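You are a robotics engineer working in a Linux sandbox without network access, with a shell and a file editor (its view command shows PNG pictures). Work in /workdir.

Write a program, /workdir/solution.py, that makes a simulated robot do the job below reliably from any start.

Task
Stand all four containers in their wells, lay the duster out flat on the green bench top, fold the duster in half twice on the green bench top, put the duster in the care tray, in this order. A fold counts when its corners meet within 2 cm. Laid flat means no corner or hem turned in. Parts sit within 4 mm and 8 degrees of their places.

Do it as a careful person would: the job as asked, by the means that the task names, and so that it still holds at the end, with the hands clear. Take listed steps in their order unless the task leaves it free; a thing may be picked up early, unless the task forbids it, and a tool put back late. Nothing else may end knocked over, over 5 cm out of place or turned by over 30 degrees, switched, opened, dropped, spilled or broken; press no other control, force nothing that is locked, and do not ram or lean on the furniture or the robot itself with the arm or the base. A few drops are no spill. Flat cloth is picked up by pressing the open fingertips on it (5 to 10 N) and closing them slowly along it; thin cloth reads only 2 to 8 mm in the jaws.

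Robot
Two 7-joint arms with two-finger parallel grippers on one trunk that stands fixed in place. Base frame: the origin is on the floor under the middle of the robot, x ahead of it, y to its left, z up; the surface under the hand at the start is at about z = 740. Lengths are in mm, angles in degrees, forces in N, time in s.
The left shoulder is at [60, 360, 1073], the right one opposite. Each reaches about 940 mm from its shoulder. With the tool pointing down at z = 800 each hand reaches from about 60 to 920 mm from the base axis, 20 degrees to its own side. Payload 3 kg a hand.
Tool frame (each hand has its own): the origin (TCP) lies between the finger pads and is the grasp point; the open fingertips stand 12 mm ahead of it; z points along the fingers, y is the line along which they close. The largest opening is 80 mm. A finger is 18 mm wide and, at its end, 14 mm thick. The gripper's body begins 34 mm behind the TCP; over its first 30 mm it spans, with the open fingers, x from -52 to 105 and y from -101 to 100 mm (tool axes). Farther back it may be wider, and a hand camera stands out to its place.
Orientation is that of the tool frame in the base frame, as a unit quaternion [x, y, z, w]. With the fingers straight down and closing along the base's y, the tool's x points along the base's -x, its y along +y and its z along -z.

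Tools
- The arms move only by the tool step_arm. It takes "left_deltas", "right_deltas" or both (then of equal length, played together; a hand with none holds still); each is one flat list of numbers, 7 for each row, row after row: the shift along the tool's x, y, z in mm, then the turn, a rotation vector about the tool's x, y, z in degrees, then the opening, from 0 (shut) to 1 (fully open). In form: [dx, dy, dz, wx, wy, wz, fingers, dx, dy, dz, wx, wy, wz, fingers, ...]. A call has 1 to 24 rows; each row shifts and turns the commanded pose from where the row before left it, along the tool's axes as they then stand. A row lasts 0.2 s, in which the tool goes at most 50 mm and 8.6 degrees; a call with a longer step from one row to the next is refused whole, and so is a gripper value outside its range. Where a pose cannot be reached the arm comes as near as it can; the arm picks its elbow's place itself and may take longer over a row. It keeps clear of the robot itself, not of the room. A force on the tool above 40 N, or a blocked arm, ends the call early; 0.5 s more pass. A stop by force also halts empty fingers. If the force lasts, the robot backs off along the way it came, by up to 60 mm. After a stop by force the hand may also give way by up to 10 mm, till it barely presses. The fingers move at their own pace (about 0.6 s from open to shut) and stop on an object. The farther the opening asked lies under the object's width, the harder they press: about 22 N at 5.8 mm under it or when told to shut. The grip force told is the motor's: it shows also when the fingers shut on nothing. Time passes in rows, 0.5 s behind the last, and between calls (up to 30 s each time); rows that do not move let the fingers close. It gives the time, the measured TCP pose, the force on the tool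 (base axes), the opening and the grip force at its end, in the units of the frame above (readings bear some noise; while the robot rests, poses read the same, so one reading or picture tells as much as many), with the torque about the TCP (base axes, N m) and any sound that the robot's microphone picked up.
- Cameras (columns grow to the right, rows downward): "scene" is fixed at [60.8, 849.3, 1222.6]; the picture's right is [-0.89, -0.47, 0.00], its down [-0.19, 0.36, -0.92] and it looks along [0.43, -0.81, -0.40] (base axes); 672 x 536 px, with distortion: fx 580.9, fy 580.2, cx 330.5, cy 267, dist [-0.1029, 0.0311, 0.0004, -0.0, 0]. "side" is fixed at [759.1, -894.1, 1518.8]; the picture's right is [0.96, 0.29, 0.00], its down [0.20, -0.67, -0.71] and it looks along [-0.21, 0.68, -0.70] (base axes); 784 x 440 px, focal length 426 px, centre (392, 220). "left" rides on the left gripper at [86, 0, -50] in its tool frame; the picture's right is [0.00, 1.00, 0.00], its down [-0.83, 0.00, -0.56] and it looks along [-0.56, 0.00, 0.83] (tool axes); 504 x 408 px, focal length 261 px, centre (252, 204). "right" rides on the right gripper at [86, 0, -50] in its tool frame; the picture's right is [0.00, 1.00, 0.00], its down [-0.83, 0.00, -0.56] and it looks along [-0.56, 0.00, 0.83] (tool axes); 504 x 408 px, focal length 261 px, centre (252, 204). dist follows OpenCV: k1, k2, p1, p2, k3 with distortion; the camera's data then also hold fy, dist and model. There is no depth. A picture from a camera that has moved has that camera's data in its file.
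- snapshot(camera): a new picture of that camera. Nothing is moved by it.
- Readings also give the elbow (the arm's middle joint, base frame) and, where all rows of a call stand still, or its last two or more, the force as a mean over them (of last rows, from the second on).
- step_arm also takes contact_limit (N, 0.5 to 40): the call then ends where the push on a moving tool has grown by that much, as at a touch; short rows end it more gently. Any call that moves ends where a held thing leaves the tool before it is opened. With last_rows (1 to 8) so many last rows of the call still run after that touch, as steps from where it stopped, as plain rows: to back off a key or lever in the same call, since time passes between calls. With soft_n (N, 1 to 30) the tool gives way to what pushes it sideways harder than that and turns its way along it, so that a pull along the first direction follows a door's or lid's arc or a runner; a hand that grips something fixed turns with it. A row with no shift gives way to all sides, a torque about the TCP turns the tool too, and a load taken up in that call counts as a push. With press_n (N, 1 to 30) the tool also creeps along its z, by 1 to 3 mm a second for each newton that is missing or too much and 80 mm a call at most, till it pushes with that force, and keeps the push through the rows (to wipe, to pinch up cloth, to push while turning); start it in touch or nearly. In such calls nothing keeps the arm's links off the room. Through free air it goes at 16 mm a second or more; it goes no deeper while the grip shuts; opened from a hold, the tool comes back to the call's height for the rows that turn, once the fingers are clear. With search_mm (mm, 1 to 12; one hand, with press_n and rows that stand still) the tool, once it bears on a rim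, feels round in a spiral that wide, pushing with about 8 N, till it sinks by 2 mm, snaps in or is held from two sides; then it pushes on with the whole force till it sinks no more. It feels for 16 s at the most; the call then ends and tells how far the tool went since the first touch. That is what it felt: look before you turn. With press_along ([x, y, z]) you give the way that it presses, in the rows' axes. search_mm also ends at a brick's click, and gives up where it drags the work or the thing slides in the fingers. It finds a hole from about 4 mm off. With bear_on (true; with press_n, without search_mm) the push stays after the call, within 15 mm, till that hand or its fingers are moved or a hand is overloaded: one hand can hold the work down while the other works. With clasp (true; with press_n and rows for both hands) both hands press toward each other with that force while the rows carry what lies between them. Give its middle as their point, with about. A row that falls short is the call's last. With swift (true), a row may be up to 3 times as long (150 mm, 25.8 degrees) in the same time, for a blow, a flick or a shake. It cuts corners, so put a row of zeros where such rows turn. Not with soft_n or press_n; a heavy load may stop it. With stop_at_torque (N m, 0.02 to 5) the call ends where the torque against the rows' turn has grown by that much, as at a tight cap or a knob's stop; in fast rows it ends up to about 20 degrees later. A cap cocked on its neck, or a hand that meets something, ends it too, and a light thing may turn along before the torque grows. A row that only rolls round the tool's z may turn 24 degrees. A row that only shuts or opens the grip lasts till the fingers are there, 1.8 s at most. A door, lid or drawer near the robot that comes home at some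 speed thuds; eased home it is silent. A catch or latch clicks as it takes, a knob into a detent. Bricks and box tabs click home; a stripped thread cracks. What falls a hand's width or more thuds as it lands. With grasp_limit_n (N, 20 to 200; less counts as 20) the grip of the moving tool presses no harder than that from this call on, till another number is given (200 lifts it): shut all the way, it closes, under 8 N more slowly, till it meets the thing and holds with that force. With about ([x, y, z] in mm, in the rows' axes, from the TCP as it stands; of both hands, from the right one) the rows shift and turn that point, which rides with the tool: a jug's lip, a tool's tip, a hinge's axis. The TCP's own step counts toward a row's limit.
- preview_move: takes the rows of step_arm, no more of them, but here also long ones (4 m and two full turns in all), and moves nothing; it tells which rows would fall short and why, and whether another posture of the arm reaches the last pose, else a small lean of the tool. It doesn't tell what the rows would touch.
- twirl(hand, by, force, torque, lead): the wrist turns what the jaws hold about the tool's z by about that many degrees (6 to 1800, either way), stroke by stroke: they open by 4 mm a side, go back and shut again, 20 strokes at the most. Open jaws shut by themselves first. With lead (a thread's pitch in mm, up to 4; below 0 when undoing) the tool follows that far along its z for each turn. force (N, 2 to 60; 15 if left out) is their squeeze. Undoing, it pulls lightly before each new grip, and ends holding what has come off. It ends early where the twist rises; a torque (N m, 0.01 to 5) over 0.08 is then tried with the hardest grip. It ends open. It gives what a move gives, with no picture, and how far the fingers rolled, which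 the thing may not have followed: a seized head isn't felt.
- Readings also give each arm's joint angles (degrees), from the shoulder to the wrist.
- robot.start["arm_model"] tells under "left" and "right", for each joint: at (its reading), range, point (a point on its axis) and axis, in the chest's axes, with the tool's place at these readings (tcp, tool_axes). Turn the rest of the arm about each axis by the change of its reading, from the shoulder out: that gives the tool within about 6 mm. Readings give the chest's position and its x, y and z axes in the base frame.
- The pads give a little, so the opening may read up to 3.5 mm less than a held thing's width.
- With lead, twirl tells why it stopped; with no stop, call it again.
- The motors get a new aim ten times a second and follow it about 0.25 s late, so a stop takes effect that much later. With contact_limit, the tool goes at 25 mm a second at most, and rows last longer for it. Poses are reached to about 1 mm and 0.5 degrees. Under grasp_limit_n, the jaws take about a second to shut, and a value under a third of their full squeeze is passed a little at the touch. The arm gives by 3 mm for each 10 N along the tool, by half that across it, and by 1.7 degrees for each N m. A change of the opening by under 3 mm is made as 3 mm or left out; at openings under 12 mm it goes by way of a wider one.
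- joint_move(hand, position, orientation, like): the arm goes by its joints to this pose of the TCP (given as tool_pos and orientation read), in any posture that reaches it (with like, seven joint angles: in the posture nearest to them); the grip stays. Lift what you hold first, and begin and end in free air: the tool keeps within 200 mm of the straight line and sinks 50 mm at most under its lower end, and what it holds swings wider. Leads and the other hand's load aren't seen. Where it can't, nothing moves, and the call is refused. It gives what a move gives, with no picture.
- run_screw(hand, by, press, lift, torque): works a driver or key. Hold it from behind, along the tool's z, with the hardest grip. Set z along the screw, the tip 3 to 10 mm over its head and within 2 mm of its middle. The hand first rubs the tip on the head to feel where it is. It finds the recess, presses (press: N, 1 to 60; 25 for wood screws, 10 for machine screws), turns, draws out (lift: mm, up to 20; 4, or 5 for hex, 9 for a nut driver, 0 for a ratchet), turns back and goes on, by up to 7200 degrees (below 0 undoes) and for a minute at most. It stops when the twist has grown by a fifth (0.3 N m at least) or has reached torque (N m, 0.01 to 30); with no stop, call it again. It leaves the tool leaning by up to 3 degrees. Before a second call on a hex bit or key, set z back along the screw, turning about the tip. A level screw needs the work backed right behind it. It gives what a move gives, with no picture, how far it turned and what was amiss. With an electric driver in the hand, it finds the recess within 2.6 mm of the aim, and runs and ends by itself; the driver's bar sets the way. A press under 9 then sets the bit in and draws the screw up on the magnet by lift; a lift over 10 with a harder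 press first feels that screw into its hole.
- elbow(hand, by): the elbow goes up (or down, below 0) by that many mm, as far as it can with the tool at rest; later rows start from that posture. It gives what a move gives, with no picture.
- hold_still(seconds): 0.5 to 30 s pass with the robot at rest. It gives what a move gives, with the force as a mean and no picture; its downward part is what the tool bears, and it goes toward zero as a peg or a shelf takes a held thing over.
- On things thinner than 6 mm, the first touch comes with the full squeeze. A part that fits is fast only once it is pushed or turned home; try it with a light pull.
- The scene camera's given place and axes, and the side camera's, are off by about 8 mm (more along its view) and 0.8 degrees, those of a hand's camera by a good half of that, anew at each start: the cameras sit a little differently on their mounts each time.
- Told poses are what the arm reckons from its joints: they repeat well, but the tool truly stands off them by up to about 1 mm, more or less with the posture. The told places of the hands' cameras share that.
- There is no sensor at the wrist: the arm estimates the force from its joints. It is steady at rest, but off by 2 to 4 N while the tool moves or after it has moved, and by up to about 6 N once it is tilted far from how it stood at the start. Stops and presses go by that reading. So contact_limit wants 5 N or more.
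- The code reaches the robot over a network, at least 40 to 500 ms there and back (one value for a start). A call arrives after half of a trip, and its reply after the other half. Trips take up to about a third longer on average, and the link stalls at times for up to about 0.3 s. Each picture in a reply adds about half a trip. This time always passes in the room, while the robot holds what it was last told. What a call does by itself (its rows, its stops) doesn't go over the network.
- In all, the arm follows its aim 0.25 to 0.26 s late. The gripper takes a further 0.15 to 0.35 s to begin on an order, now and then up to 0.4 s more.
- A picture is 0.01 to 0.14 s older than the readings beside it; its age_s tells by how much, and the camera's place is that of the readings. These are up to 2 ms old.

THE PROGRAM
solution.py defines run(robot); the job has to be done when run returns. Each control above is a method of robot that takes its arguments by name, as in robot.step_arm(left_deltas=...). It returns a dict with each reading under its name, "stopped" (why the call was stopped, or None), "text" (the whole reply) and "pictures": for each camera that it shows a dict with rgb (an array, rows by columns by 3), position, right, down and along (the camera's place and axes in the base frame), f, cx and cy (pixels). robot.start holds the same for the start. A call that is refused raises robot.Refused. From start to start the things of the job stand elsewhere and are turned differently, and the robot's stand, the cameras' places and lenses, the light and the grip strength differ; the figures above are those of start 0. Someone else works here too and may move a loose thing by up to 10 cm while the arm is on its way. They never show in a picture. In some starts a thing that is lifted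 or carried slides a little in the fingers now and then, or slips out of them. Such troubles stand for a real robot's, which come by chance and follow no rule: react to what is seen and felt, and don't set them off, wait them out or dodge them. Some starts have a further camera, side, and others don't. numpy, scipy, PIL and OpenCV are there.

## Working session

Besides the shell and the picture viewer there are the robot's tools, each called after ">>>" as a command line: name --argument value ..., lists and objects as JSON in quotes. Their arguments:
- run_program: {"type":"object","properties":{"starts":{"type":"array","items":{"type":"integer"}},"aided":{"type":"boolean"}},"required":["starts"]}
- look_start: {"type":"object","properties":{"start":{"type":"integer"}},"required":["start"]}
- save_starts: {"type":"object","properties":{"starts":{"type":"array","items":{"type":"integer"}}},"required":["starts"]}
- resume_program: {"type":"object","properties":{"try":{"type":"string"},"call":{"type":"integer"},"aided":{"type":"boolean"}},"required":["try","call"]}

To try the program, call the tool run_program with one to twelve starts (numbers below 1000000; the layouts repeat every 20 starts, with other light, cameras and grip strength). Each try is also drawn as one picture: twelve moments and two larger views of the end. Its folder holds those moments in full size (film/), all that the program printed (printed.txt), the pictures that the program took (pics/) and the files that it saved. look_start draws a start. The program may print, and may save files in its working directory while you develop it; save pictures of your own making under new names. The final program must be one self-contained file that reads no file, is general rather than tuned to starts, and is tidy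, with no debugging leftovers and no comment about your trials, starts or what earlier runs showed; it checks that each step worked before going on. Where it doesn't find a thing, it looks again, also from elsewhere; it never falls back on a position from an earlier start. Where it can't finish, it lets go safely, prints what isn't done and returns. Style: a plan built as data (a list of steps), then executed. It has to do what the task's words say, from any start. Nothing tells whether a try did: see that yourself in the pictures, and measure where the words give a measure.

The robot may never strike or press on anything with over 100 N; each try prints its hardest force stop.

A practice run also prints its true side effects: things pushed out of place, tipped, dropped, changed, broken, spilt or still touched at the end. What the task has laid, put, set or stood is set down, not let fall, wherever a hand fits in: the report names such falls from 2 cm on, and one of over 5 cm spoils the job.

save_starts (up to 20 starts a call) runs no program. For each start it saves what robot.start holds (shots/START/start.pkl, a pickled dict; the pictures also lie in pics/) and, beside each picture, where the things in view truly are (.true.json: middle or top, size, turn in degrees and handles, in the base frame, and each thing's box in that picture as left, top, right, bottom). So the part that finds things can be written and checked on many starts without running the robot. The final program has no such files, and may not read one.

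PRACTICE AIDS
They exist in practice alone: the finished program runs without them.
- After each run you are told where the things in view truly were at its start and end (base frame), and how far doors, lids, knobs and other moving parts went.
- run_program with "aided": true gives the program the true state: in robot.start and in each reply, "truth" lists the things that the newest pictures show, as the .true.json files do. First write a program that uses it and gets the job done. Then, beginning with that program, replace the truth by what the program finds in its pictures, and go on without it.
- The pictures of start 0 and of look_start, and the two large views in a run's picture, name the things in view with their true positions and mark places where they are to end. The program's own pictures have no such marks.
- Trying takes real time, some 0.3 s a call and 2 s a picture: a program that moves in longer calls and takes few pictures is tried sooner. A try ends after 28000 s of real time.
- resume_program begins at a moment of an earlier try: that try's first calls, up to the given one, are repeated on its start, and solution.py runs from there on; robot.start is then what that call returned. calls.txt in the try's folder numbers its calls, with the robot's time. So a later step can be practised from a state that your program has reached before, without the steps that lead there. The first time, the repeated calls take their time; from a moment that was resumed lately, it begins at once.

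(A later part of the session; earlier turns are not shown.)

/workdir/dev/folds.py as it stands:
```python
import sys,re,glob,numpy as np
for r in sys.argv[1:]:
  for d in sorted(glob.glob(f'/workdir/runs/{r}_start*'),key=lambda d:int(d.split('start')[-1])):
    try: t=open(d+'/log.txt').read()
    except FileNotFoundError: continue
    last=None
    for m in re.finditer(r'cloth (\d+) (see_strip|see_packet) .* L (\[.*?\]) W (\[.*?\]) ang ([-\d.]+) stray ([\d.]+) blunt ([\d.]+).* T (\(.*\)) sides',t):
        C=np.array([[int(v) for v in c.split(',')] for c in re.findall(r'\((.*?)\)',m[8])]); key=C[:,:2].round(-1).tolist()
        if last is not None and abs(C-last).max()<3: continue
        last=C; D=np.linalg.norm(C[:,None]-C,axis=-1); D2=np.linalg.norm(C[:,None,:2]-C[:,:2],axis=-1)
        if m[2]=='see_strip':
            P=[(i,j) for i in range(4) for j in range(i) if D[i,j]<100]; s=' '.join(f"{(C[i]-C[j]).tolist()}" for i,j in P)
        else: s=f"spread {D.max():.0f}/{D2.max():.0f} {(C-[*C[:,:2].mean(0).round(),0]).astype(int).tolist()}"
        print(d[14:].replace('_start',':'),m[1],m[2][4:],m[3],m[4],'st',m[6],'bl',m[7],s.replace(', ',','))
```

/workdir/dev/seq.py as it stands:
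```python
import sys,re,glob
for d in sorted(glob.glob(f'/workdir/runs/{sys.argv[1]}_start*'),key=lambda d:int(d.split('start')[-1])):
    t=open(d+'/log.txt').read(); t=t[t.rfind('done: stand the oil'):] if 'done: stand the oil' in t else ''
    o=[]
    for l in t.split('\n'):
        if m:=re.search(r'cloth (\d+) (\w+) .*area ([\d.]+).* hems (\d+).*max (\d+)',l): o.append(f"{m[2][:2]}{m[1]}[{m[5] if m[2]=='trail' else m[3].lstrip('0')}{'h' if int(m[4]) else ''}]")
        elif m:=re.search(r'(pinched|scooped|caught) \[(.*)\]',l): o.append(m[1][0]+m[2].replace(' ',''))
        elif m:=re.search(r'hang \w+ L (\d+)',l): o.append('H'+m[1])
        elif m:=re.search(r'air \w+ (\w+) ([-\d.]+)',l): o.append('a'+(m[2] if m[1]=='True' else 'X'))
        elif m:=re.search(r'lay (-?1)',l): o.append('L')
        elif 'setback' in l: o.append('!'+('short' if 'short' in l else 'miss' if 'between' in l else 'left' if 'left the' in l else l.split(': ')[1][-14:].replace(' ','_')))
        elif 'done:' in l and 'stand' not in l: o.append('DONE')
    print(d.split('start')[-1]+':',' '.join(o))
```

>>> run_program --starts '[71,66,72,73,75,77,78,63,64,70,61,79]' --aided true

```text
start 71: the program ran to its end; ended at 1864 s after 733 calls; force stops 0; side effects: ca cloth is still touched; picture: runs/085_start71/film.png
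truly, at the start (base frame, mm): light oil bottle middle [458.0, 221.0, 790.0], turned 30.0 degrees; metal polish pot middle [669.0, 98.0, 766.0], turned 154.0 degrees; grease tub middle [362.0, 103.0, 770.0], turned 163.0 degrees; wax stick middle [516.0, 335.0, 771.0], turned 111.0 degrees; duster middle [474.0, -82.0, 761.0], its own corners [[478.0, -98.0, 741.0], [426.0, 14.0, 745.0], [416.0, -124.0, 751.0], [546.0, -225.0, 741.0]], 27% lying open; green bench top top [510.0, -85.0, 740.0], turned 90.0 degrees; care tray top [404.0, -400.0, 748.0], turned 90.0 degrees; light switch rocker middle [783.0, 200.0, 1193.0], turned to 7.0 degrees (shut -7.0, open 7.0); care tray middle [435.0, -400.0, 754.0], turned -90.0 degrees
truly, at the end (base frame, mm): light oil bottle middle [550.0, -314.0, 798.0], turned 90.0 degrees; metal polish pot middle [551.0, -376.0, 774.0], turned -131.0 degrees; grease tub middle [552.0, -439.0, 778.0], turned -137.0 degrees; wax stick middle [551.0, -489.0, 779.0], turned -159.0 degrees; duster middle [188.0, -1.0, 918.0], its own corners [[196.0, 154.0, 772.0], [186.0, 148.0, 1007.0], [190.0, -154.0, 1006.0], [184.0, -150.0, 779.0]], 18% lying open; green bench top top [510.0, -85.0, 740.0], turned 90.0 degrees; care tray top [404.0, -400.0, 748.0], turned 90.0 degrees
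truly, parts that move: light switch rocker turns from -7 (shut) to 7 (open) degrees: 7 at the start, 7 to 7 on the way, 7 at the end; door lever turns from 0 (shut) to 40 (open) degrees: -0 at the start, -0 to -0 on the way, -0 at the end
TIME
last done: stand the oil bottle in its well; setbacks 2; end 1864s real 2609s cpu 40

start 66: the program ran to its end; ended at 1070 s after 500 calls; force stops 0; side effects: none; picture: runs/085_start66/film.png
truly, at the start (base frame, mm): light oil bottle middle [471.0, 353.0, 790.0], turned -15.0 degrees; metal polish pot middle [719.0, 236.0, 766.0], turned 93.0 degrees; grease tub middle [542.0, 301.0, 770.0], turned 130.0 degrees; wax stick middle [667.0, 89.0, 771.0], turned 21.0 degrees; duster middle [531.0, -43.0, 762.0], its own corners [[536.0, -38.0, 741.0], [556.0, 53.0, 742.0], [479.0, 22.0, 797.0], [476.0, -145.0, 741.0]], 25% lying open; green bench top top [560.0, -35.0, 740.0], turned 90.0 degrees; care tray top [454.0, -350.0, 748.0], turned 90.0 degrees; light switch rocker middle [834.0, 250.0, 1193.0], turned to 7.0 degrees (shut -7.0, open 7.0); care tray middle [485.0, -350.0, 754.0], turned -90.0 degrees
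truly, at the end (base frame, mm): light oil bottle middle [600.0, -264.0, 798.0], turned 59.0 degrees; metal polish pot middle [601.0, -327.0, 774.0], turned 123.0 degrees; grease tub middle [602.0, -389.0, 778.0], turned -152.0 degrees; wax stick middle [601.0, -440.0, 779.0], turned 81.0 degrees; duster middle [446.0, -353.0, 753.0], its own corners [[378.0, -428.0, 749.0], [383.0, -430.0, 750.0], [374.0, -431.0, 750.0], [395.0, -436.0, 755.0]], 27% lying open; green bench top top [560.0, -35.0, 740.0], turned 90.0 degrees; care tray top [454.0, -350.0, 748.0], turned 90.0 degrees; care tray middle [485.0, -350.0, 754.0], turned -90.0 degrees
truly, parts that move: light switch rocker turns from -7 (shut) to 7 (open) degrees: 7 at the start, 7 to 7 on the way, 7 at the end; door lever turns from 0 (shut) to 40 (open) degrees: -0 at the start, -0 to -0 on the way, -0 at the end
last done: check the wells and take the hands; setbacks 1; end 1070s real 1567s cpu 31

start 72: the program ran to its end; ended at 622 s after 319 calls; force stops 0; side effects: none; picture: runs/085_start72/film.png
truly, at the start (base frame, mm): light oil bottle middle [565.0, 244.0, 790.0], turned -10.0 degrees; metal polish pot middle [367.0, 199.0, 766.0], turned 90.0 degrees; grease tub middle [504.0, 181.0, 770.0], turned -98.0 degrees; wax stick middle [670.0, 98.0, 771.0], turned 121.0 degrees; duster middle [566.0, -59.0, 760.0], its own corners [[560.0, -44.0, 741.0], [535.0, 53.0, 762.0], [498.0, -75.0, 753.0], [533.0, -200.0, 741.0]], 26% lying open; green bench top top [560.0, -85.0, 740.0], turned 90.0 degrees; care tray top [454.0, -400.0, 748.0], turned 90.0 degrees; light switch rocker middle [834.0, 200.0, 1193.0], turned to 7.0 degrees (shut -7.0, open 7.0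); care tray middle [485.0, -400.0, 754.0], turned -90.0 degrees; door lever middle [872.0, 561.0, 1021.0], turned to -0.0 degrees (shut 0.0, open 40.0)
truly, at the end (base frame, mm): light oil bottle middle [600.0, -315.0, 798.0], turned 49.0 degrees; metal polish pot middle [601.0, -376.0, 774.0], turned 150.0 degrees; grease tub middle [600.0, -439.0, 778.0], turned -37.0 degrees; wax stick middle [602.0, -489.0, 779.0], turned -180.0 degrees; duster middle [454.0, -404.0, 753.0], its own corners [[394.0, -481.0, 749.0], [385.0, -482.0, 755.0], [380.0, -483.0, 751.0], [395.0, -482.0, 751.0]], 27% lying open; green bench top top [560.0, -85.0, 740.0], turned 90.0 degrees; care tray top [454.0, -400.0, 748.0], turned 90.0 degrees; care tray middle [485.0, -400.0, 754.0], turned -90.0 degrees
truly, parts that move: light switch rocker turns from -7 (shut) to 7 (open) degrees: 7 at the start, 7 to 7 on the way, 7 at the end; door lever turns from 0 (shut) to 40 (open) degrees: -0 at the start, -0 to -0 on the way, -0 at the end
last done: check the wells and take the hands; setbacks 0; end 622s real 951s cpu 20

start 73: the program ran to its end; ended at 579 s after 290 calls; force stops 0; side effects: none; picture: runs/085_start73/film.png
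truly, at the start (base frame, mm): light oil bottle middle [584.0, 92.0, 790.0], turned 173.0 degrees; metal polish pot middle [498.0, 136.0, 766.0], turned 32.0 degrees; grease tub middle [369.0, 260.0, 770.0], turned -91.0 degrees; wax stick middle [636.0, 242.0, 771.0], turned 171.0 degrees; duster middle [538.0, -154.0, 761.0], its own corners [[529.0, -158.0, 741.0], [509.0, -77.0, 741.0], [490.0, -167.0, 811.0], [546.0, -288.0, 741.0]], 23% lying open; green bench top top [560.0, -135.0, 740.0], turned 90.0 degrees; care tray top [454.0, -450.0, 748.0], turned 90.0 degrees; care tray middle [485.0, -450.0, 754.0], turned -90.0 degrees; door lever middle [872.0, 512.0, 1021.0], turned to -0.0 degrees (shut 0.0, open 40.0)
truly, at the end (base frame, mm): light oil bottle middle [601.0, -363.0, 798.0], turned -128.0 degrees; metal polish pot middle [602.0, -426.0, 774.0], turned 122.0 degrees; grease tub middle [601.0, -489.0, 778.0], turned -31.0 degrees; wax stick middle [601.0, -539.0, 779.0], turned -128.0 degrees; duster middle [448.0, -452.0, 752.0], its own corners [[377.0, -531.0, 752.0], [384.0, -530.0, 758.0], [383.0, -525.0, 749.0], [378.0, -529.0, 751.0]], 26% lying open; green bench top top [560.0, -135.0, 740.0], turned 90.0 degrees; care tray top [454.0, -450.0, 748.0], turned 90.0 degrees; care tray middle [485.0, -450.0, 754.0], turned -90.0 degrees
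truly, parts that move: door lever turns from 0 (shut) to 40 (open) degrees: -0 at the start, -0 to -0 on the way, -0 at the end; light switch rocker turns from -7 (shut) to 7 (open) degrees: 7 at the start, 7 to 7 on the way, 7 at the end
last done: check the wells and take the hands; setbacks 0; end 578s real 870s cpu 21

start 75: the program ran to its end; ended at 913 s after 455 calls; force stops 0; side effects: none; picture: runs/085_start75/film.png
truly, at the start (base frame, mm): light oil bottle middle [528.0, 144.0, 790.0], turned 178.0 degrees; metal polish pot middle [598.0, 282.0, 766.0], turned 82.0 degrees; grease tub middle [357.0, 235.0, 770.0], turned 40.0 degrees; wax stick middle [567.0, 208.0, 771.0], turned 13.0 degrees; duster middle [566.0, -62.0, 760.0], its own corners [[561.0, -51.0, 741.0], [587.0, 54.0, 761.0], [498.0, -9.0, 801.0], [509.0, -170.0, 741.0]], 26% lying open; green bench top top [560.0, -35.0, 740.0], turned 90.0 degrees; care tray top [454.0, -350.0, 748.0], turned 90.0 degrees; light switch rocker middle [834.0, 250.0, 1193.0], turned to 7.0 degrees (shut -7.0, open 7.0); care tray middle [485.0, -350.0, 754.0], turned -90.0 degrees; door lever middle [872.0, 611.0, 1021.0], turned to -0.0 degrees (shut 0.0, open 40.0)
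truly, at the end (base frame, mm): light oil bottle middle [600.0, -264.0, 798.0], turned -107.0 degrees; metal polish pot middle [600.0, -327.0, 774.0], turned 157.0 degrees; grease tub middle [601.0, -388.0, 778.0], turned 101.0 degrees; wax stick middle [602.0, -439.0, 779.0], turned 155.0 degrees; duster middle [447.0, -358.0, 752.0], its own corners [[386.0, -437.0, 753.0], [385.0, -435.0, 752.0], [372.0, -432.0, 751.0], [374.0, -432.0, 749.0]], 27% lying open; green bench top top [560.0, -35.0, 740.0], turned 90.0 degrees; care tray top [454.0, -350.0, 748.0], turned 90.0 degrees; care tray middle [485.0, -350.0, 754.0], turned -90.0 degrees
truly, parts that move: light switch rocker turns from -7 (shut) to 7 (open) degrees: 7 at the start, 7 to 7 on the way, 7 at the end; door lever turns from 0 (shut) to 40 (open) degrees: -0 at the start, -0 to -0 on the way, -0 at the end
last done: check the wells and take the hands; setbacks 3; end 913s real 1311s cpu 31

start 77: the program ran to its end; ended at 626 s after 320 calls; force stops 0; side effects: none; picture: runs/085_start77/film.png
truly, at the start (base frame, mm): light oil bottle middle [515.0, 234.0, 790.0], turned 124.0 degrees; metal polish pot middle [588.0, 291.0, 766.0], turned 101.0 degrees; grease tub middle [404.0, 296.0, 770.0], turned -20.0 degrees; wax stick middle [469.0, 162.0, 771.0], turned -132.0 degrees; duster middle [512.0, -14.0, 760.0], its own corners [[510.0, -19.0, 741.0], [503.0, 103.0, 755.0], [469.0, 46.0, 804.0], [472.0, -126.0, 741.0]], 24% lying open; green bench top top [560.0, -35.0, 740.0], turned 90.0 degrees; care tray top [454.0, -350.0, 748.0], turned 90.0 degrees; care tray middle [485.0, -350.0, 754.0], turned -90.0 degrees
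truly, at the end (base frame, mm): light oil bottle middle [601.0, -265.0, 798.0], turned -177.0 degrees; metal polish pot middle [600.0, -325.0, 774.0], turned 45.0 degrees; grease tub middle [602.0, -389.0, 778.0], turned 54.0 degrees; wax stick middle [602.0, -441.0, 779.0], turned -88.0 degrees; duster middle [445.0, -354.0, 752.0], its own corners [[383.0, -427.0, 749.0], [374.0, -430.0, 750.0], [373.0, -435.0, 751.0], [379.0, -435.0, 756.0]], 27% lying open; green bench top top [560.0, -35.0, 740.0], turned 90.0 degrees; care tray top [454.0, -350.0, 748.0], turned 90.0 degrees; care tray middle [485.0, -350.0, 754.0], turned -90.0 degrees
truly, parts that move: light switch rocker turns from -7 (shut) to 7 (open) degrees: 7 at the start, 7 to 7 on the way, 7 at the end
last done: check the wells and take the hands; setbacks 1; end 626s real 991s cpu 20

start 78: the program ran to its end; ended at 1835 s after 844 calls; force stops 0; side effects: ca cloth is still touched; picture: runs/085_start78/film.png
truly, at the start (base frame, mm): light oil bottle middle [756.0, 77.0, 790.0], turned -45.0 degrees; metal polish pot middle [642.0, 225.0, 766.0], turned -124.0 degrees; grease tub middle [446.0, 138.0, 770.0], turned -174.0 degrees; wax stick middle [588.0, -13.0, 771.0], turned 153.0 degrees; duster middle [587.0, -112.0, 762.0], its own corners [[590.0, -110.0, 741.0], [526.0, -20.0, 760.0], [517.0, -166.0, 760.0], [624.0, -250.0, 741.0]], 27% lying open; green bench top top [560.0, -185.0, 740.0], turned 90.0 degrees; care tray top [454.0, -500.0, 748.0], turned 90.0 degrees; light switch rocker middle [833.0, 100.0, 1193.0], turned to 7.0 degrees (shut -7.0, open 7.0); care tray middle [485.0, -500.0, 754.0], turned -90.0 degrees; door lever middle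 [872.0, 462.0, 1021.0], turned to -0.0 degrees (shut 0.0, open 40.0)
truly, at the end (base frame, mm): light oil bottle middle [600.0, -414.0, 798.0], turned 45.0 degrees; metal polish pot middle [601.0, -476.0, 774.0], turned -50.0 degrees; grease tub middle [602.0, -539.0, 778.0], turned -115.0 degrees; wax stick middle [602.0, -591.0, 779.0], turned -147.0 degrees; duster middle [456.0, 2.0, 747.0], its own corners [[560.0, -152.0, 750.0], [303.0, -146.0, 741.0], [322.0, 83.0, 741.0], [565.0, 153.0, 750.0]], 77% lying open; green bench top top [560.0, -185.0, 740.0], turned 90.0 degrees; care tray top [454.0, -500.0, 748.0], turned 90.0 degrees; care tray middle [485.0, -500.0, 754.0], turned -90.0 degrees
truly, parts that move: light switch rocker turns from -7 (shut) to 7 (open) degrees: 7 at the start, 7 to 7 on the way, 7 at the end; door lever turns from 0 (shut) to 40 (open) degrees: -0 at the start, -0 to -0 on the way, -0 at the end
TIME
last done: stand the oil bottle in its well; setbacks 1; end 1835s real 2603s cpu 54

start 63: the program ran to its end; ended at 655 s after 292 calls; force stops 0; side effects: none; picture: runs/085_start63/film.png
truly, at the start (base frame, mm): light oil bottle middle [431.0, 213.0, 790.0], turned 125.0 degrees; metal polish pot middle [565.0, 245.0, 766.0], turned 54.0 degrees; grease tub middle [511.0, 173.0, 770.0], turned 51.0 degrees; wax stick middle [492.0, 292.0, 771.0], turned 92.0 degrees; duster middle [537.0, -42.0, 763.0], its own corners [[534.0, -47.0, 741.0], [532.0, 65.0, 741.0], [566.0, -43.0, 794.0], [541.0, -186.0, 741.0]], 20% lying open; green bench top top [610.0, -35.0, 740.0], turned 90.0 degrees; care tray top [504.0, -350.0, 748.0], turned 90.0 degrees; light switch rocker middle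 [884.0, 250.0, 1193.0], turned to 7.0 degrees (shut -7.0, open 7.0); care tray middle [535.0, -350.0, 754.0], turned -90.0 degrees
truly, at the end (base frame, mm): light oil bottle middle [650.0, -265.0, 798.0], turned -175.0 degrees; metal polish pot middle [651.0, -326.0, 774.0], turned -156.0 degrees; grease tub middle [652.0, -388.0, 778.0], turned -8.0 degrees; wax stick middle [652.0, -439.0, 779.0], turned -133.0 degrees; duster middle [500.0, -352.0, 752.0], its own corners [[433.0, -422.0, 749.0], [431.0, -431.0, 753.0], [426.0, -429.0, 752.0], [429.0, -425.0, 751.0]], 26% lying open; green bench top top [610.0, -35.0, 740.0], turned 90.0 degrees; care tray top [504.0, -350.0, 748.0], turned 90.0 degrees; care tray middle [535.0, -350.0, 754.0], turned -90.0 degrees
truly, parts that move: light switch rocker turns from -7 (shut) to 7 (open) degrees: 7 at the start, 7 to 7 on the way, 7 at the end; door lever turns from 0 (shut) to 40 (open) degrees: -0 at the start, -0 to -0 on the way, -0 at the end
last done: check the wells and take the hands; setbacks 0; end 655s real 904s cpu 21

start 64: the program ran to its end; ended at 637 s after 344 calls; force stops 0; side effects: none; picture: runs/085_start64/film.png
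truly, at the start (base frame, mm): light oil bottle middle [764.0, 28.0, 790.0], turned -125.0 degrees; metal polish pot middle [679.0, 310.0, 766.0], turned -30.0 degrees; grease tub middle [585.0, 169.0, 770.0], turned 25.0 degrees; wax stick middle [575.0, 346.0, 771.0], turned -132.0 degrees; duster middle [690.0, -43.0, 760.0], its own corners [[676.0, -68.0, 741.0], [673.0, 65.0, 742.0], [662.0, -49.0, 817.0], [657.0, -174.0, 741.0]], 23% lying open; green bench top top [660.0, -35.0, 740.0], turned 90.0 degrees; care tray top [554.0, -350.0, 748.0], turned 90.0 degrees; care tray middle [585.0, -350.0, 754.0], turned -90.0 degrees; light switch rocker middle [934.0, 250.0, 1193.0], turned to 7.0 degrees (shut -7.0, open 7.0)
truly, at the end (base frame, mm): light oil bottle middle [702.0, -265.0, 798.0], turned -50.0 degrees; metal polish pot middle [701.0, -326.0, 774.0], turned 30.0 degrees; grease tub middle [700.0, -389.0, 778.0], turned 86.0 degrees; wax stick middle [702.0, -440.0, 779.0], turned -71.0 degrees; duster middle [545.0, -356.0, 752.0], its own corners [[477.0, -429.0, 749.0], [478.0, -432.0, 755.0], [471.0, -432.0, 752.0], [474.0, -432.0, 751.0]], 27% lying open; green bench top top [660.0, -35.0, 740.0], turned 90.0 degrees; care tray top [554.0, -350.0, 748.0], turned 90.0 degrees; care tray middle [585.0, -350.0, 754.0], turned -90.0 degrees
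truly, parts that move: light switch rocker turns from -7 (shut) to 7 (open) degrees: 7 at the start, 7 to 7 on the way, 7 at the end; door lever turns from 0 (shut) to 40 (open) degrees: -0 at the start, -0 to -0 on the way, -0 at the end
last done: check the wells and take the hands; setbacks 1; end 637s real 990s cpu 24

start 70: the program ran to its end; ended at 1228 s after 535 calls; force stops 0; side effects: none; picture: runs/085_start70/film.png
truly, at the start (base frame, mm): light oil bottle middle [566.0, 318.0, 790.0], turned 95.0 degrees; metal polish pot middle [846.0, 338.0, 766.0], turned 124.0 degrees; grease tub middle [640.0, 208.0, 770.0], turned -62.0 degrees; wax stick middle [588.0, 207.0, 771.0], turned 99.0 degrees; duster middle [719.0, -20.0, 766.0], its own corners [[724.0, -31.0, 741.0], [698.0, 58.0, 741.0], [686.0, 34.0, 830.0], [701.0, -147.0, 741.0]], 22% lying open; care tray top [654.0, -350.0, 748.0], turned 90.0 degrees; care tray middle [685.0, -350.0, 754.0], turned -90.0 degrees
truly, at the end (base frame, mm): light oil bottle middle [800.0, -265.0, 798.0], turned 154.0 degrees; metal polish pot middle [802.0, -325.0, 774.0], turned 168.0 degrees; grease tub middle [802.0, -389.0, 778.0], turned -1.0 degrees; wax stick middle [801.0, -439.0, 779.0], turned 54.0 degrees; duster middle [653.0, -357.0, 753.0], its own corners [[586.0, -436.0, 759.0], [595.0, -435.0, 749.0], [593.0, -437.0, 751.0], [576.0, -434.0, 749.0]], 27% lying open; green bench top top [760.0, -35.0, 740.0], turned 90.0 degrees; care tray top [654.0, -350.0, 748.0], turned 90.0 degrees
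truly, parts that move: light switch rocker turns from -7 (shut) to 7 (open) degrees: 7 at the start, 7 to 7 on the way, 7 at the end; door lever turns from 0 (shut) to 40 (open) degrees: -0 at the start, -0 to -0 on the way, -0 at the end
last done: check the wells and take the hands; setbacks 0; end 1228s real 1700s cpu 31

start 61: the program ran to its end; ended at 1293 s after 575 calls; force stops 0; side effects: none; picture: runs/085_start61/film.png
truly, at the start (base frame, mm): light oil bottle middle [851.0, -31.0, 790.0], turned 176.0 degrees; metal polish pot middle [637.0, 99.0, 766.0], turned 54.0 degrees; grease tub middle [544.0, 158.0, 770.0], turned -142.0 degrees; wax stick middle [774.0, 178.0, 771.0], turned 126.0 degrees; duster middle [619.0, -190.0, 760.0], its own corners [[599.0, -209.0, 741.0], [644.0, -82.0, 760.0], [607.0, -130.0, 815.0], [544.0, -329.0, 741.0]], 28% lying open; green bench top top [710.0, -185.0, 740.0], turned 90.0 degrees; care tray top [604.0, -500.0, 748.0], turned 90.0 degrees; care tray middle [635.0, -500.0, 754.0], turned -90.0 degrees; light switch rocker middle [983.0, 100.0, 1193.0], turned to 7.0 degrees (shut -7.0, open 7.0)
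truly, at the end (base frame, mm): light oil bottle middle [750.0, -413.0, 798.0], turned -124.0 degrees; metal polish pot middle [751.0, -477.0, 774.0], turned 114.0 degrees; grease tub middle [752.0, -539.0, 778.0], turned -82.0 degrees; wax stick middle [752.0, -591.0, 779.0], turned -174.0 degrees; duster middle [602.0, -506.0, 752.0], its own corners [[535.0, -577.0, 754.0], [534.0, -579.0, 749.0], [532.0, -580.0, 751.0], [528.0, -582.0, 752.0]], 27% lying open; green bench top top [710.0, -185.0, 740.0], turned 90.0 degrees; care tray top [604.0, -500.0, 748.0], turned 90.0 degrees; care tray middle [635.0, -500.0, 754.0], turned -90.0 degrees
truly, parts that move: light switch rocker turns from -7 (shut) to 7 (open) degrees: 7 at the start, 7 to 7 on the way, 7 at the end; door lever turns from 0 (shut) to 40 (open) degrees: -0 at the start, -0 to -0 on the way, -0 at the end
last done: check the wells and take the hands; setbacks 1; end 1293s real 1918s cpu 39

start 79: the program ran to its end; ended at 708 s after 379 calls; force stops 0; side effects: none; picture: runs/085_start79/film.png
truly, at the start (base frame, mm): light oil bottle middle [709.0, -13.0, 790.0], turned 64.0 degrees; metal polish pot middle [676.0, 98.0, 766.0], turned -57.0 degrees; grease tub middle [769.0, 57.0, 770.0], turned -94.0 degrees; wax stick middle [807.0, 155.0, 771.0], turned 132.0 degrees; duster middle [646.0, -227.0, 762.0], its own corners [[643.0, -242.0, 741.0], [623.0, -125.0, 743.0], [610.0, -255.0, 793.0], [647.0, -365.0, 741.0]], 24% lying open; green bench top top [660.0, -185.0, 740.0], turned 90.0 degrees; care tray top [554.0, -500.0, 748.0], turned 90.0 degrees; light switch rocker middle [933.0, 100.0, 1193.0], turned to 7.0 degrees (shut -7.0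, open 7.0); care tray middle [585.0, -500.0, 754.0], turned -90.0 degrees
truly, at the end (base frame, mm): light oil bottle middle [702.0, -415.0, 798.0], turned 124.0 degrees; metal polish pot middle [701.0, -477.0, 774.0], turned 63.0 degrees; grease tub middle [701.0, -539.0, 778.0], turned -54.0 degrees; wax stick middle [701.0, -589.0, 779.0], turned 162.0 degrees; duster middle [550.0, -502.0, 752.0], its own corners [[482.0, -577.0, 749.0], [475.0, -580.0, 751.0], [489.0, -581.0, 752.0], [490.0, -580.0, 754.0]], 27% lying open; green bench top top [660.0, -185.0, 740.0], turned 90.0 degrees; care tray top [554.0, -500.0, 748.0], turned 90.0 degrees; care tray middle [585.0, -500.0, 754.0], turned -90.0 degrees
truly, parts that move: light switch rocker turns from -7 (shut) to 7 (open) degrees: 7 at the start, 7 to 7 on the way, 7 at the end; door lever turns from 0 (shut) to 40 (open) degrees: -0 at the start, -0 to -0 on the way, -0 at the end
last done: check the wells and take the hands; setbacks 1; end 708s real 1160s cpu 28
```

```bash
cd /workdir; python3 dev/seq.py 085 | cut -c1-900; python3 dev/folds.py 085
```

```text
61: fl1[.27] p2.8 H310 a2.2 H384 H384 aX H385 a2.4 L fl2[.52h] p2.8,4.0 L fl3[.52h] p2.8,4.2 L fl4[.51h] p4.0 H333 a1.8 H362 H351 a2.8 L fl5[.56h] p2.8,2.8 L fl6[.97h] DONE fo7[.98h] p2.8,2.8 se8[.50h] DONE se9[.50h] se10[.50h] s2.8,2.6 fo11[.26] fo12[.38] se13[.25] DONE se14[.25] se15[.25] se16[.25] s6.0 se17[.25] !folded_in_four fl18[.26] p2.0 H265 a1.8 H367 H387 aX H388 aX H388 a2.4 L fl19[.61h] p2.8,2.8 L fl20[.94h] p2.8,2.8 L fl21[.98h] DONE fo22[.98h] p2.8,2.8 se23[.50h] DONE se24[.50h] se25[.50h] s3.8,3.2 fo26[.28] fo27[.31] se28[.25] DONE se29[.25] se30[.25] se31[.26] s6.0 se32[.25] DONE DONE
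63: fl1[.21] p4.8 H316 a2.0 H365 H353 a2.0 L fl2[.64h] p3.1,3.1 L fl3[.99h] DONE fo4[.99h] p3.1,3.1 se5[.50h] DONE se6[.50h] se7[.50h] s3.1,2.7 fo8[.41] fo9[.23] se10[.26] DONE se11[.26] se12[.26] se13[.26] s5.8 se14[.26] DONE DONE
64: fl1[.23] p3.0 H329 a2.0 H355 H366 aX H365 a2.5 L fl2[.59h] p2.8,3.0 L fl3[.98h] DONE fo4[.98h] p3.0,3.0 se5[.50h] DONE se6[.50h] se7[.50h] s2.8,2.5 fo8[.30] fo9[.29] se10[.25] DONE se11[.25] se12[.25] se13[.25] s5.8 se14[.25] DONE DONE
66: fl1[.24] p4.6 H193 a2.3 H371 H371 a1.9 L fl2[.49h] p3.0 H369 a2.3 H384 H371 a2.7 L fl3[.57h] p3.0,3.4 L fl4[.63h] fl5[.64h] p3.0,2.7 L fl6[.98h] p3.0,3.4 L fl7[.86h] fl8[.86h] fl9[.87h] p3.0,3.0 L fl10[.93h] fl11[.97h] p3.0,3.0 L fl12[.98h] p3.0,3.0 L fl13[.98h] DONE fo14[.98h] p3.0,2.7 se15[.51h] DONE se16[.51h] se17[.51h] s3.0,3.0 fo18[.42] fo19[.29] se20[.26] DONE se21[.26] se22[.26] se23[.26] se24[.26] s6.8 se25[.26] DONE DONE
70: fl1[.23] p5.0 H200 a2.1 H354 H355 a2.1 L fl2[.66h] p2.9,2.7 L fl3[.92h] p2.7,2.7 L fl4[.92h] p2.7,2.7 L fl5[.93h] p2.9,2.9 L fl6[.92h] p2.5,2.7 L fl7[.92h] p2.5,2.5 L fl8[.92h] p2.7,2.5 L fl9[.91h] p2.7,2.9 L fl10[.90h] p4.2,2.5 L fl11[.90h] p3.1,2.7 L fl12[.91h] p2.7 H342 a1.9 H364 H372 aX H371 a2.5 L fl13[.58h] p2.9,2.9 L fl14[1.00h] fl15[1.00h] DONE fo16[1.00h] p2.9,2.7 se17[.51h] DONE se18[.51h] se19[.50h] s3.4,2.9 fo20[.28] fo21[.25] se22[.25] DONE se23[.25] se24[.25] se25[.26] se26[.26] s4.8 se27[.26] DONE DONE
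71: fl1[.26] p3.5 H314 a2.1 H373 H380 aX H375 a2.4 L fl2[.50h] p2.1 H367 a1.8 H358 H371 a2.8 L fl3[.31h] p2.8 H312 a2.1 H369 H372 aX H375 a2.4 L fl4[.63h] p2.8,2.8 L fl5[.86h] p3.1,3.1 L fl6[.84h] fl7[.86h] fl8[.86h] fl9[.86h] p2.4,3.1 L fl10[.97h] p2.8,3.1 L fl11[.97h] p3.1,3.1 L fl12[.95h] p3.1,2.4 L fl13[.95h] p2.4,3.1 L fl14[.90h] p3.1,3.1 L fl15[.88h] p2.8 H355 a2.1 H358 H357 a3.1 L fl16[.44h] p2.8 H358 a2.1 H369 H345 a2.8 L fl17[.58h] p2.8,3.1 L !l_not_lie_flat fl18[.83h] p13.6,2.4 L fl19[.75h] !miss fl20[.73h] p4.5,2.1 L fl21[.86h] p3.8,3.1 L fl22[.76h] p2.8,2.8 L fl23[.99h] p2.8,3.1 L fl24[.99h] fl25[1.00h] p2.4,2.8 L fl26[1.00h] fl27[1.00h] p3.1,3.1 L fl28[.99h] fl29[1.00h] p2.4,2.4 L
72: fl1[.26] p2.4 H338 a1.9 H362 H369 a1.9 L fl2[.74h] p2.9,2.9 L fl3[.87h] p2.7,2.7 L fl4[1.00h] DONE fo5[1.00h] p2.6,2.6 se6[.50h] DONE se7[.51h] se8[.51h] s2.7,2.6 fo9[.24] fo10[.37] se11[.26] DONE se12[.26] se13[.26] se14[.26] se15[.26] s6.1 se16[.26] DONE DONE
73: fl1[.23] p3.4 H328 a2.1 H363 H366 a1.9 L fl2[.66h] p2.9,2.7 L fl3[.99h] DONE fo4[.99h] p2.5,2.9 se5[.50h] DONE se6[.50h] se7[.50h] s2.7,2.9 fo8[.42] fo9[.23] se10[.26] DONE se11[.26] se12[.26] se13[.26] s6.3 se14[.25] DONE DONE
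75: fl2[.25] p2.9 H331 a2.0 H365 H372 aX H373 aX H372 a2.5 L fl3[.53h] p2.9,3.4 L fl4[.69h] p2.9,16.4 L fl5[.65h] fl6[.75h] p11.0,2.5 L fl7[.78h] fl8[.84h] fl9[.86h] fl10[.87h] p3.2,4.3 L fl11[.93h] fl12[.99h] DONE fo13[.99h] p2.9,2.9 se14[.51h] DONE se15[.51h] se16[.50h] s2.9,2.9 fo17[.28] fo18[.29] se19[.26] DONE se20[.26] se21[.26] se22[.26] s6.8 se23[.25] DONE DONE
77: fl1[.23] p7.8 H237 a2.6 H376 H364 a2.6 L fl2[.60h] p2.6,3.0 L fl3[.98h] DONE fo4[.98h] p3.0,2.6 se5[.50h] DONE se6[.50h] se7[.50h] s2.6,3.0 fo8[.43] fo9[.24] se10[.26] DONE se11[.26] se12[.26] se13[.26] s6.7 se14[.26] DONE DONE
78: fl1[.26] p12.9 H337 a2.0 H366 H377 aX H377 aX H374 a2.5 L fl2[.47] p11.3 H353 a2.1 H352 H367 aX H367 a2.5 L fl3[.49h] p4.4 H359 aX H357 H345 a2.3 L fl4[.46h] p3.6 H344 a2.0 H349 H343 aX H344 a2.7 L fl5[.50h] p4.5 H337 a2.0 H373 H359 aX H364 a2.7 L fl6[.55h] p2.9,2.6 L fl7[.93h] p2.9,3.2 L fl8[.94h] p3.0,3.1 L fl9[.93h] p3.0,3.0 L fl10[.94h] p3.1,2.6 L fl11[.93h] p3.0,2.9 L fl12[.93h] p3.1,3.0 L fl13[.93h] p2.7,2.9 L fl14[.93h] p3.2,2.9 L fl15[.93h] !l_not_lie_flat fl16[.94h] p3.1,2.9 L fl17[.94h] fl18[.94h] p2.7,3.2 L fl19[.94h] fl20[.94h] p3.1,3.0 L fl21[.91h] fl22[.94h] p3.0,3.1 L fl23[.94h] fl24[.94h] p3.6,2.6 L fl25[.93h] p3.0 H365 a2.0 H372 H357 aX H356 a2.5 L fl26[.51h] p4.0,3.0 L fl27[.79h] fl28[.83h] fl29[.83h] p2.9,2.9 L fl30[.88h] p3.1,3.0 L
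79: fl1[.23] p8.5 H182 a2.0 H309 a2.0 H289 a2.9 H249 a2.0 H284 a2.0 H362 H359 aX H362 a2.5 L fl2[.54h] p2.3,2.9 L fl3[.98h] DONE fo4[.98h] p3.1,2.9 se5[.50h] DONE se6[.50h] se7[.50h] s2.7,2.5 fo8[.28] fo9[.30] se10[.26] DONE se11[.25] se12[.25] se13[.26] s6.5 se14[.25] DONE DONE
085:61 8 strip [159.2 157.3] [317.4 315.1] st 3.2 bl 4.3 [0,-2,-5] [2,-4,-1]
085:61 10 strip [318.7 316.1] [158.2 157.1] st 2.4 bl 4.1 [-2,-1,-5] [-2,-2,-7]
085:61 13 packet [154.1 161.9] [162.8 154. ] st 2.4 bl 4.2 spread 21/21 [[11,3,1],[-8,1,3],[-10,0,1],[5,-4,6]]
085:61 16 packet [162.3 154.4] [165.  156.3] st 3.0 bl 6.5 spread 20/20 [[1,11,1],[-2,-7,2],[-2,-9,0],[4,4,5]]
085:61 17 packet [162.1 155.4] [155.  163.9] st 6.8 bl 8.5 spread 21/21 [[-12,-1,9],[7,-1,11],[9,3,9],[-3,0,14]]
085:61 23 strip [156.1 159.9] [316.8 318.2] st 1.8 bl 4.2 [0,4,2] [-3,2,1]
085:61 25 strip [317.6 316.1] [156.1 159.6] st 1.7 bl 4.0 [4,0,2] [3,3,1]
085:61 28 packet [156.5 163.2] [160.4 158. ] st 1.2 bl 2.5 spread 10/10 [[-2,-5,6],[-3,2,1],[1,1,3],[5,2,5]]
085:61 31 packet [159.1 158. ] [163.4 158. ] st 1.1 bl 2.2 spread 12/11 [[5,-4,7],[-2,-3,0],[-1,1,2],[-2,5,4]]
085:61 32 packet [157.8 158.2] [158.4 160.1] st 1.7 bl 4.4 spread 9/9 [[3,3,14],[2,1,9],[0,0,11],[-4,-2,12]]
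085:63 5 strip [158.8 159.3] [319.6 314.4] st 2.6 bl 4.4 [-1,1,1] [-1,2,3]
085:63 7 strip [316. 321.] [158.3 158.6] st 2.5 bl 4.5 [1,1,2] [2,1,2]
085:63 10 packet [157.7 163.7] [161.  159.9] st 1.9 bl 4.5 spread 8/4 [[-2,0,1],[-2,0,9],[2,0,8],[1,1,4]]
085:63 13 packet [159.1 161. ] [163.4 159. ] st 2.6 bl 4.8 spread 7/4 [[0,-2,1],[0,-2,8],[0,2,7],[-1,0,4]]
085:63 14 packet [158.5 158.9] [165.8 159. ] st 1.3 bl 5.1 spread 10/10 [[3,5,9],[1,-4,13],[-4,-2,12],[-1,2,11]]
085:64 5 strip [159.4 157. ] [318.5 314.2] st 2.3 bl 3.9 [-2,2,1] [-1,1,2]
085:64 7 strip [315.8 317.9] [158.6 157.2] st 3.1 bl 4.4 [2,1,3] [1,1,2]
085:64 10 packet [154.9 161. ] [160.7 158.2] st 1.7 bl 3.9 spread 8/6 [[0,1,1],[-2,-2,8],[2,-1,4],[2,2,3]]
085:64 13 packet [160.2 156.8] [161.4 155.9] st 1.7 bl 4.0 spread 9/6 [[0,0,-1],[2,-3,7],[2,1,3],[-2,1,1]]
085:64 14 packet [156.4 156.7] [158.6 161.2] st 1.7 bl 4.5 spread 8/7 [[2,2,9],[3,-1,15],[-4,-1,12],[-1,-1,11]]
085:66 15 strip [157.4 158.5] [324.9 317.8] st 3.2 bl 6.4 [0,-8,2] [-3,4,-5]
085:66 17 strip [320.6 325.6] [156.8 158.1] st 3.9 bl 5.5 [-8,0,2] [4,3,-5]
085:66 20 packet [156.2 167. ] [158.4 163.8] st 2.4 bl 6.5 spread 19/19 [[5,-2,1],[-3,-1,2],[8,2,3],[-11,3,7]]
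085:66 23 packet [159.8 163.7] [167.7 158.1] st 3.2 bl 6.8 spread 20/20 [[3,6,1],[1,-2,2],[0,8,3],[-5,-11,7]]
085:66 24 packet [160.2 164.7] [166.9 157.6] st 3.3 bl 6.5 spread 20/20 [[3,6,0],[2,-2,2],[0,8,2],[-3,-12,5]]
085:66 25 packet [160.7 156.1] [166.2 158.8] st 5.3 bl 9.0 spread 22/22 [[-4,3,9],[1,1,10],[-8,0,10],[13,-5,15]]
085:70 17 strip [158.7 159.6] [322.5 314.2] st 2.9 bl 4.7 [-1,3,2] [3,6,11]
085:70 19 strip [317.6 320.9] [157.2 158.3] st 1.8 bl 4.3 [4,2,2] [3,-2,22]
085:70 22 packet [152.5 165.3] [161.6 160.1] st 6.8 bl 12.2 spread 29/24 [[-3,-6,23],[-7,4,1],[-6,7,3],[16,-3,1]]
085:70 25 packet [160.2 160.4] [166.8 156.7] st 4.5 bl 11.7 spread 23/23 [[1,2,11],[-3,-8,1],[-5,-6,3],[8,12,1]]
085:70 26 packet [159.6 160.1] [166.1 156.2] st 3.7 bl 12.7 spread 22/21 [[0,2,10],[-2,-8,-2],[-5,-6,0],[8,11,-4]]
085:70 27 packet [168.6 154.8] [158.1 160.4] st 2.1 bl 6.7 spread 19/19 [[-2,0,19],[7,1,9],[5,-1,11],[-12,2,9]]
085:72 6 strip [158.8 158.9] [316.3 318.7] st 2.0 bl 3.7 [-3,1,1] [1,-1,2]
085:72 8 strip [321.1 317.7] [158.3 158.5] st 2.5 bl 4.2 [2,2,1] [-1,-1,2]
085:72 11 packet [158.8 161.5] [162.5 157.8] st 2.0 bl 2.5 spread 14/14 [[-6,1,1],[3,-3,6],[8,1,3],[-6,-1,3]]
085:72 14 packet [164.1 157.1] [162.7 159.2] st 2.1 bl 3.4 spread 15/15 [[-2,-5,1],[3,2,5],[2,9,3],[-1,-6,3]]
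085:72 15 packet [163.2 158.3] [162.4 159.4] st 3.2 bl 3.3 spread 15/15 [[-2,-5,1],[2,2,6],[0,9,3],[-1,-6,2]]
085:72 16 packet [161.3 158.9] [159.2 162.4] st 2.4 bl 6.0 spread 15/15 [[6,1,9],[-3,0,15],[-8,-1,11],[7,0,11]]
085:73 5 strip [158.5 159.2] [320.5 313.3] st 2.7 bl 4.1 [1,-1,-3] [-2,3,2]
085:73 7 strip [317.3 321.4] [158.  158.4] st 2.9 bl 4.4 [1,-2,-8] [3,2,2]
085:73 10 packet [155.5 163.8] [160.3 160.2] st 2.2 bl 4.3 spread 12/10 [[4,1,4],[-6,0,11],[0,-1,1],[3,1,3]]
085:73 13 packet [162.8 159.1] [163.7 156.8] st 3.7 bl 6.5 spread 13/10 [[-1,4,4],[1,-6,11],[2,0,1],[-1,3,2]]
085:73 14 packet [154.7 157.8] [163.2 160.7] st 1.3 bl 5.0 spread 10/8 [[-3,-2,12],[4,-1,18],[3,4,9],[-2,0,11]]
085:75 14 strip [158.9 159.1] [317.9 316.9] st 2.7 bl 4.8 [0,3,2] [-1,-1,-1]
085:75 16 strip [318.5 320.4] [156.8 158.6] st 3.0 bl 4.1 [3,0,3] [-1,2,-2]
085:75 19 packet [159.9 160.2] [160.1 159. ] st 1.5 bl 4.5 spread 16/16 [[-8,2,5],[-4,0,4],[7,-2,2],[6,0,1]]
085:75 22 packet [161.  158.7] [160.9 159.6] st 3.3 bl 4.7 spread 17/16 [[-2,-9,3],[0,-5,3],[2,7,1],[0,6,-1]]
085:75 23 packet [157.6 155.6] [162.6 159.8] st 1.6 bl 8.7 spread 15/15 [[7,-3,13],[6,-1,12],[-7,2,11],[-5,2,9]]
085:77 5 strip [158.  157.8] [320.6 313.9] st 3.1 bl 4.8 [1,7,1] [1,-3,-3]
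085:77 7 strip [316.1 321.5] [157.5 156.4] st 2.7 bl 4.0 [8,-1,1] [-1,0,-10]
085:77 10 packet [156.3 166. ] [158.5 161.9] st 0.9 bl 3.5 spread 12/11 [[-6,-1,1],[2,-2,2],[5,2,4],[-1,1,8]]
085:77 13 packet [158.  162.4] [166.6 157.8] st 2.4 bl 3.6 spread 12/11 [[1,-6,1],[1,2,2],[-2,5,4],[-2,-2,8]]
085:77 14 packet [160.  159.3] [164.2 157.9] st 1.0 bl 5.5 spread 13/13 [[6,5,9],[-3,2,10],[-4,-3,11],[2,-3,16]]
085:79 5 strip [157.6 158.9] [320.1 313.2] st 3.1 bl 5.0 [0,6,1] [1,-3,-3]
085:79 7 strip [313.8 319.1] [157.2 158.5] st 2.7 bl 5.1 [6,0,1] [-3,-1,-6]
085:79 10 packet [156.9 163. ] [161.8 157.9] st 1.6 bl 3.4 spread 16/15 [[3,1,1],[9,1,3],[-6,1,4],[-6,-1,7]]
085:79 13 packet [160.4 157.6] [163.2 157.9] st 1.7 bl 4.4 spread 16/15 [[0,3,1],[0,9,3],[-1,-6,4],[1,-6,7]]
085:79 14 packet [158.  158.9] [161.4 159.5] st 2.1 bl 5.8 spread 15/15 [[-2,3,9],[-9,0,11],[5,-1,12],[6,0,14]]
```

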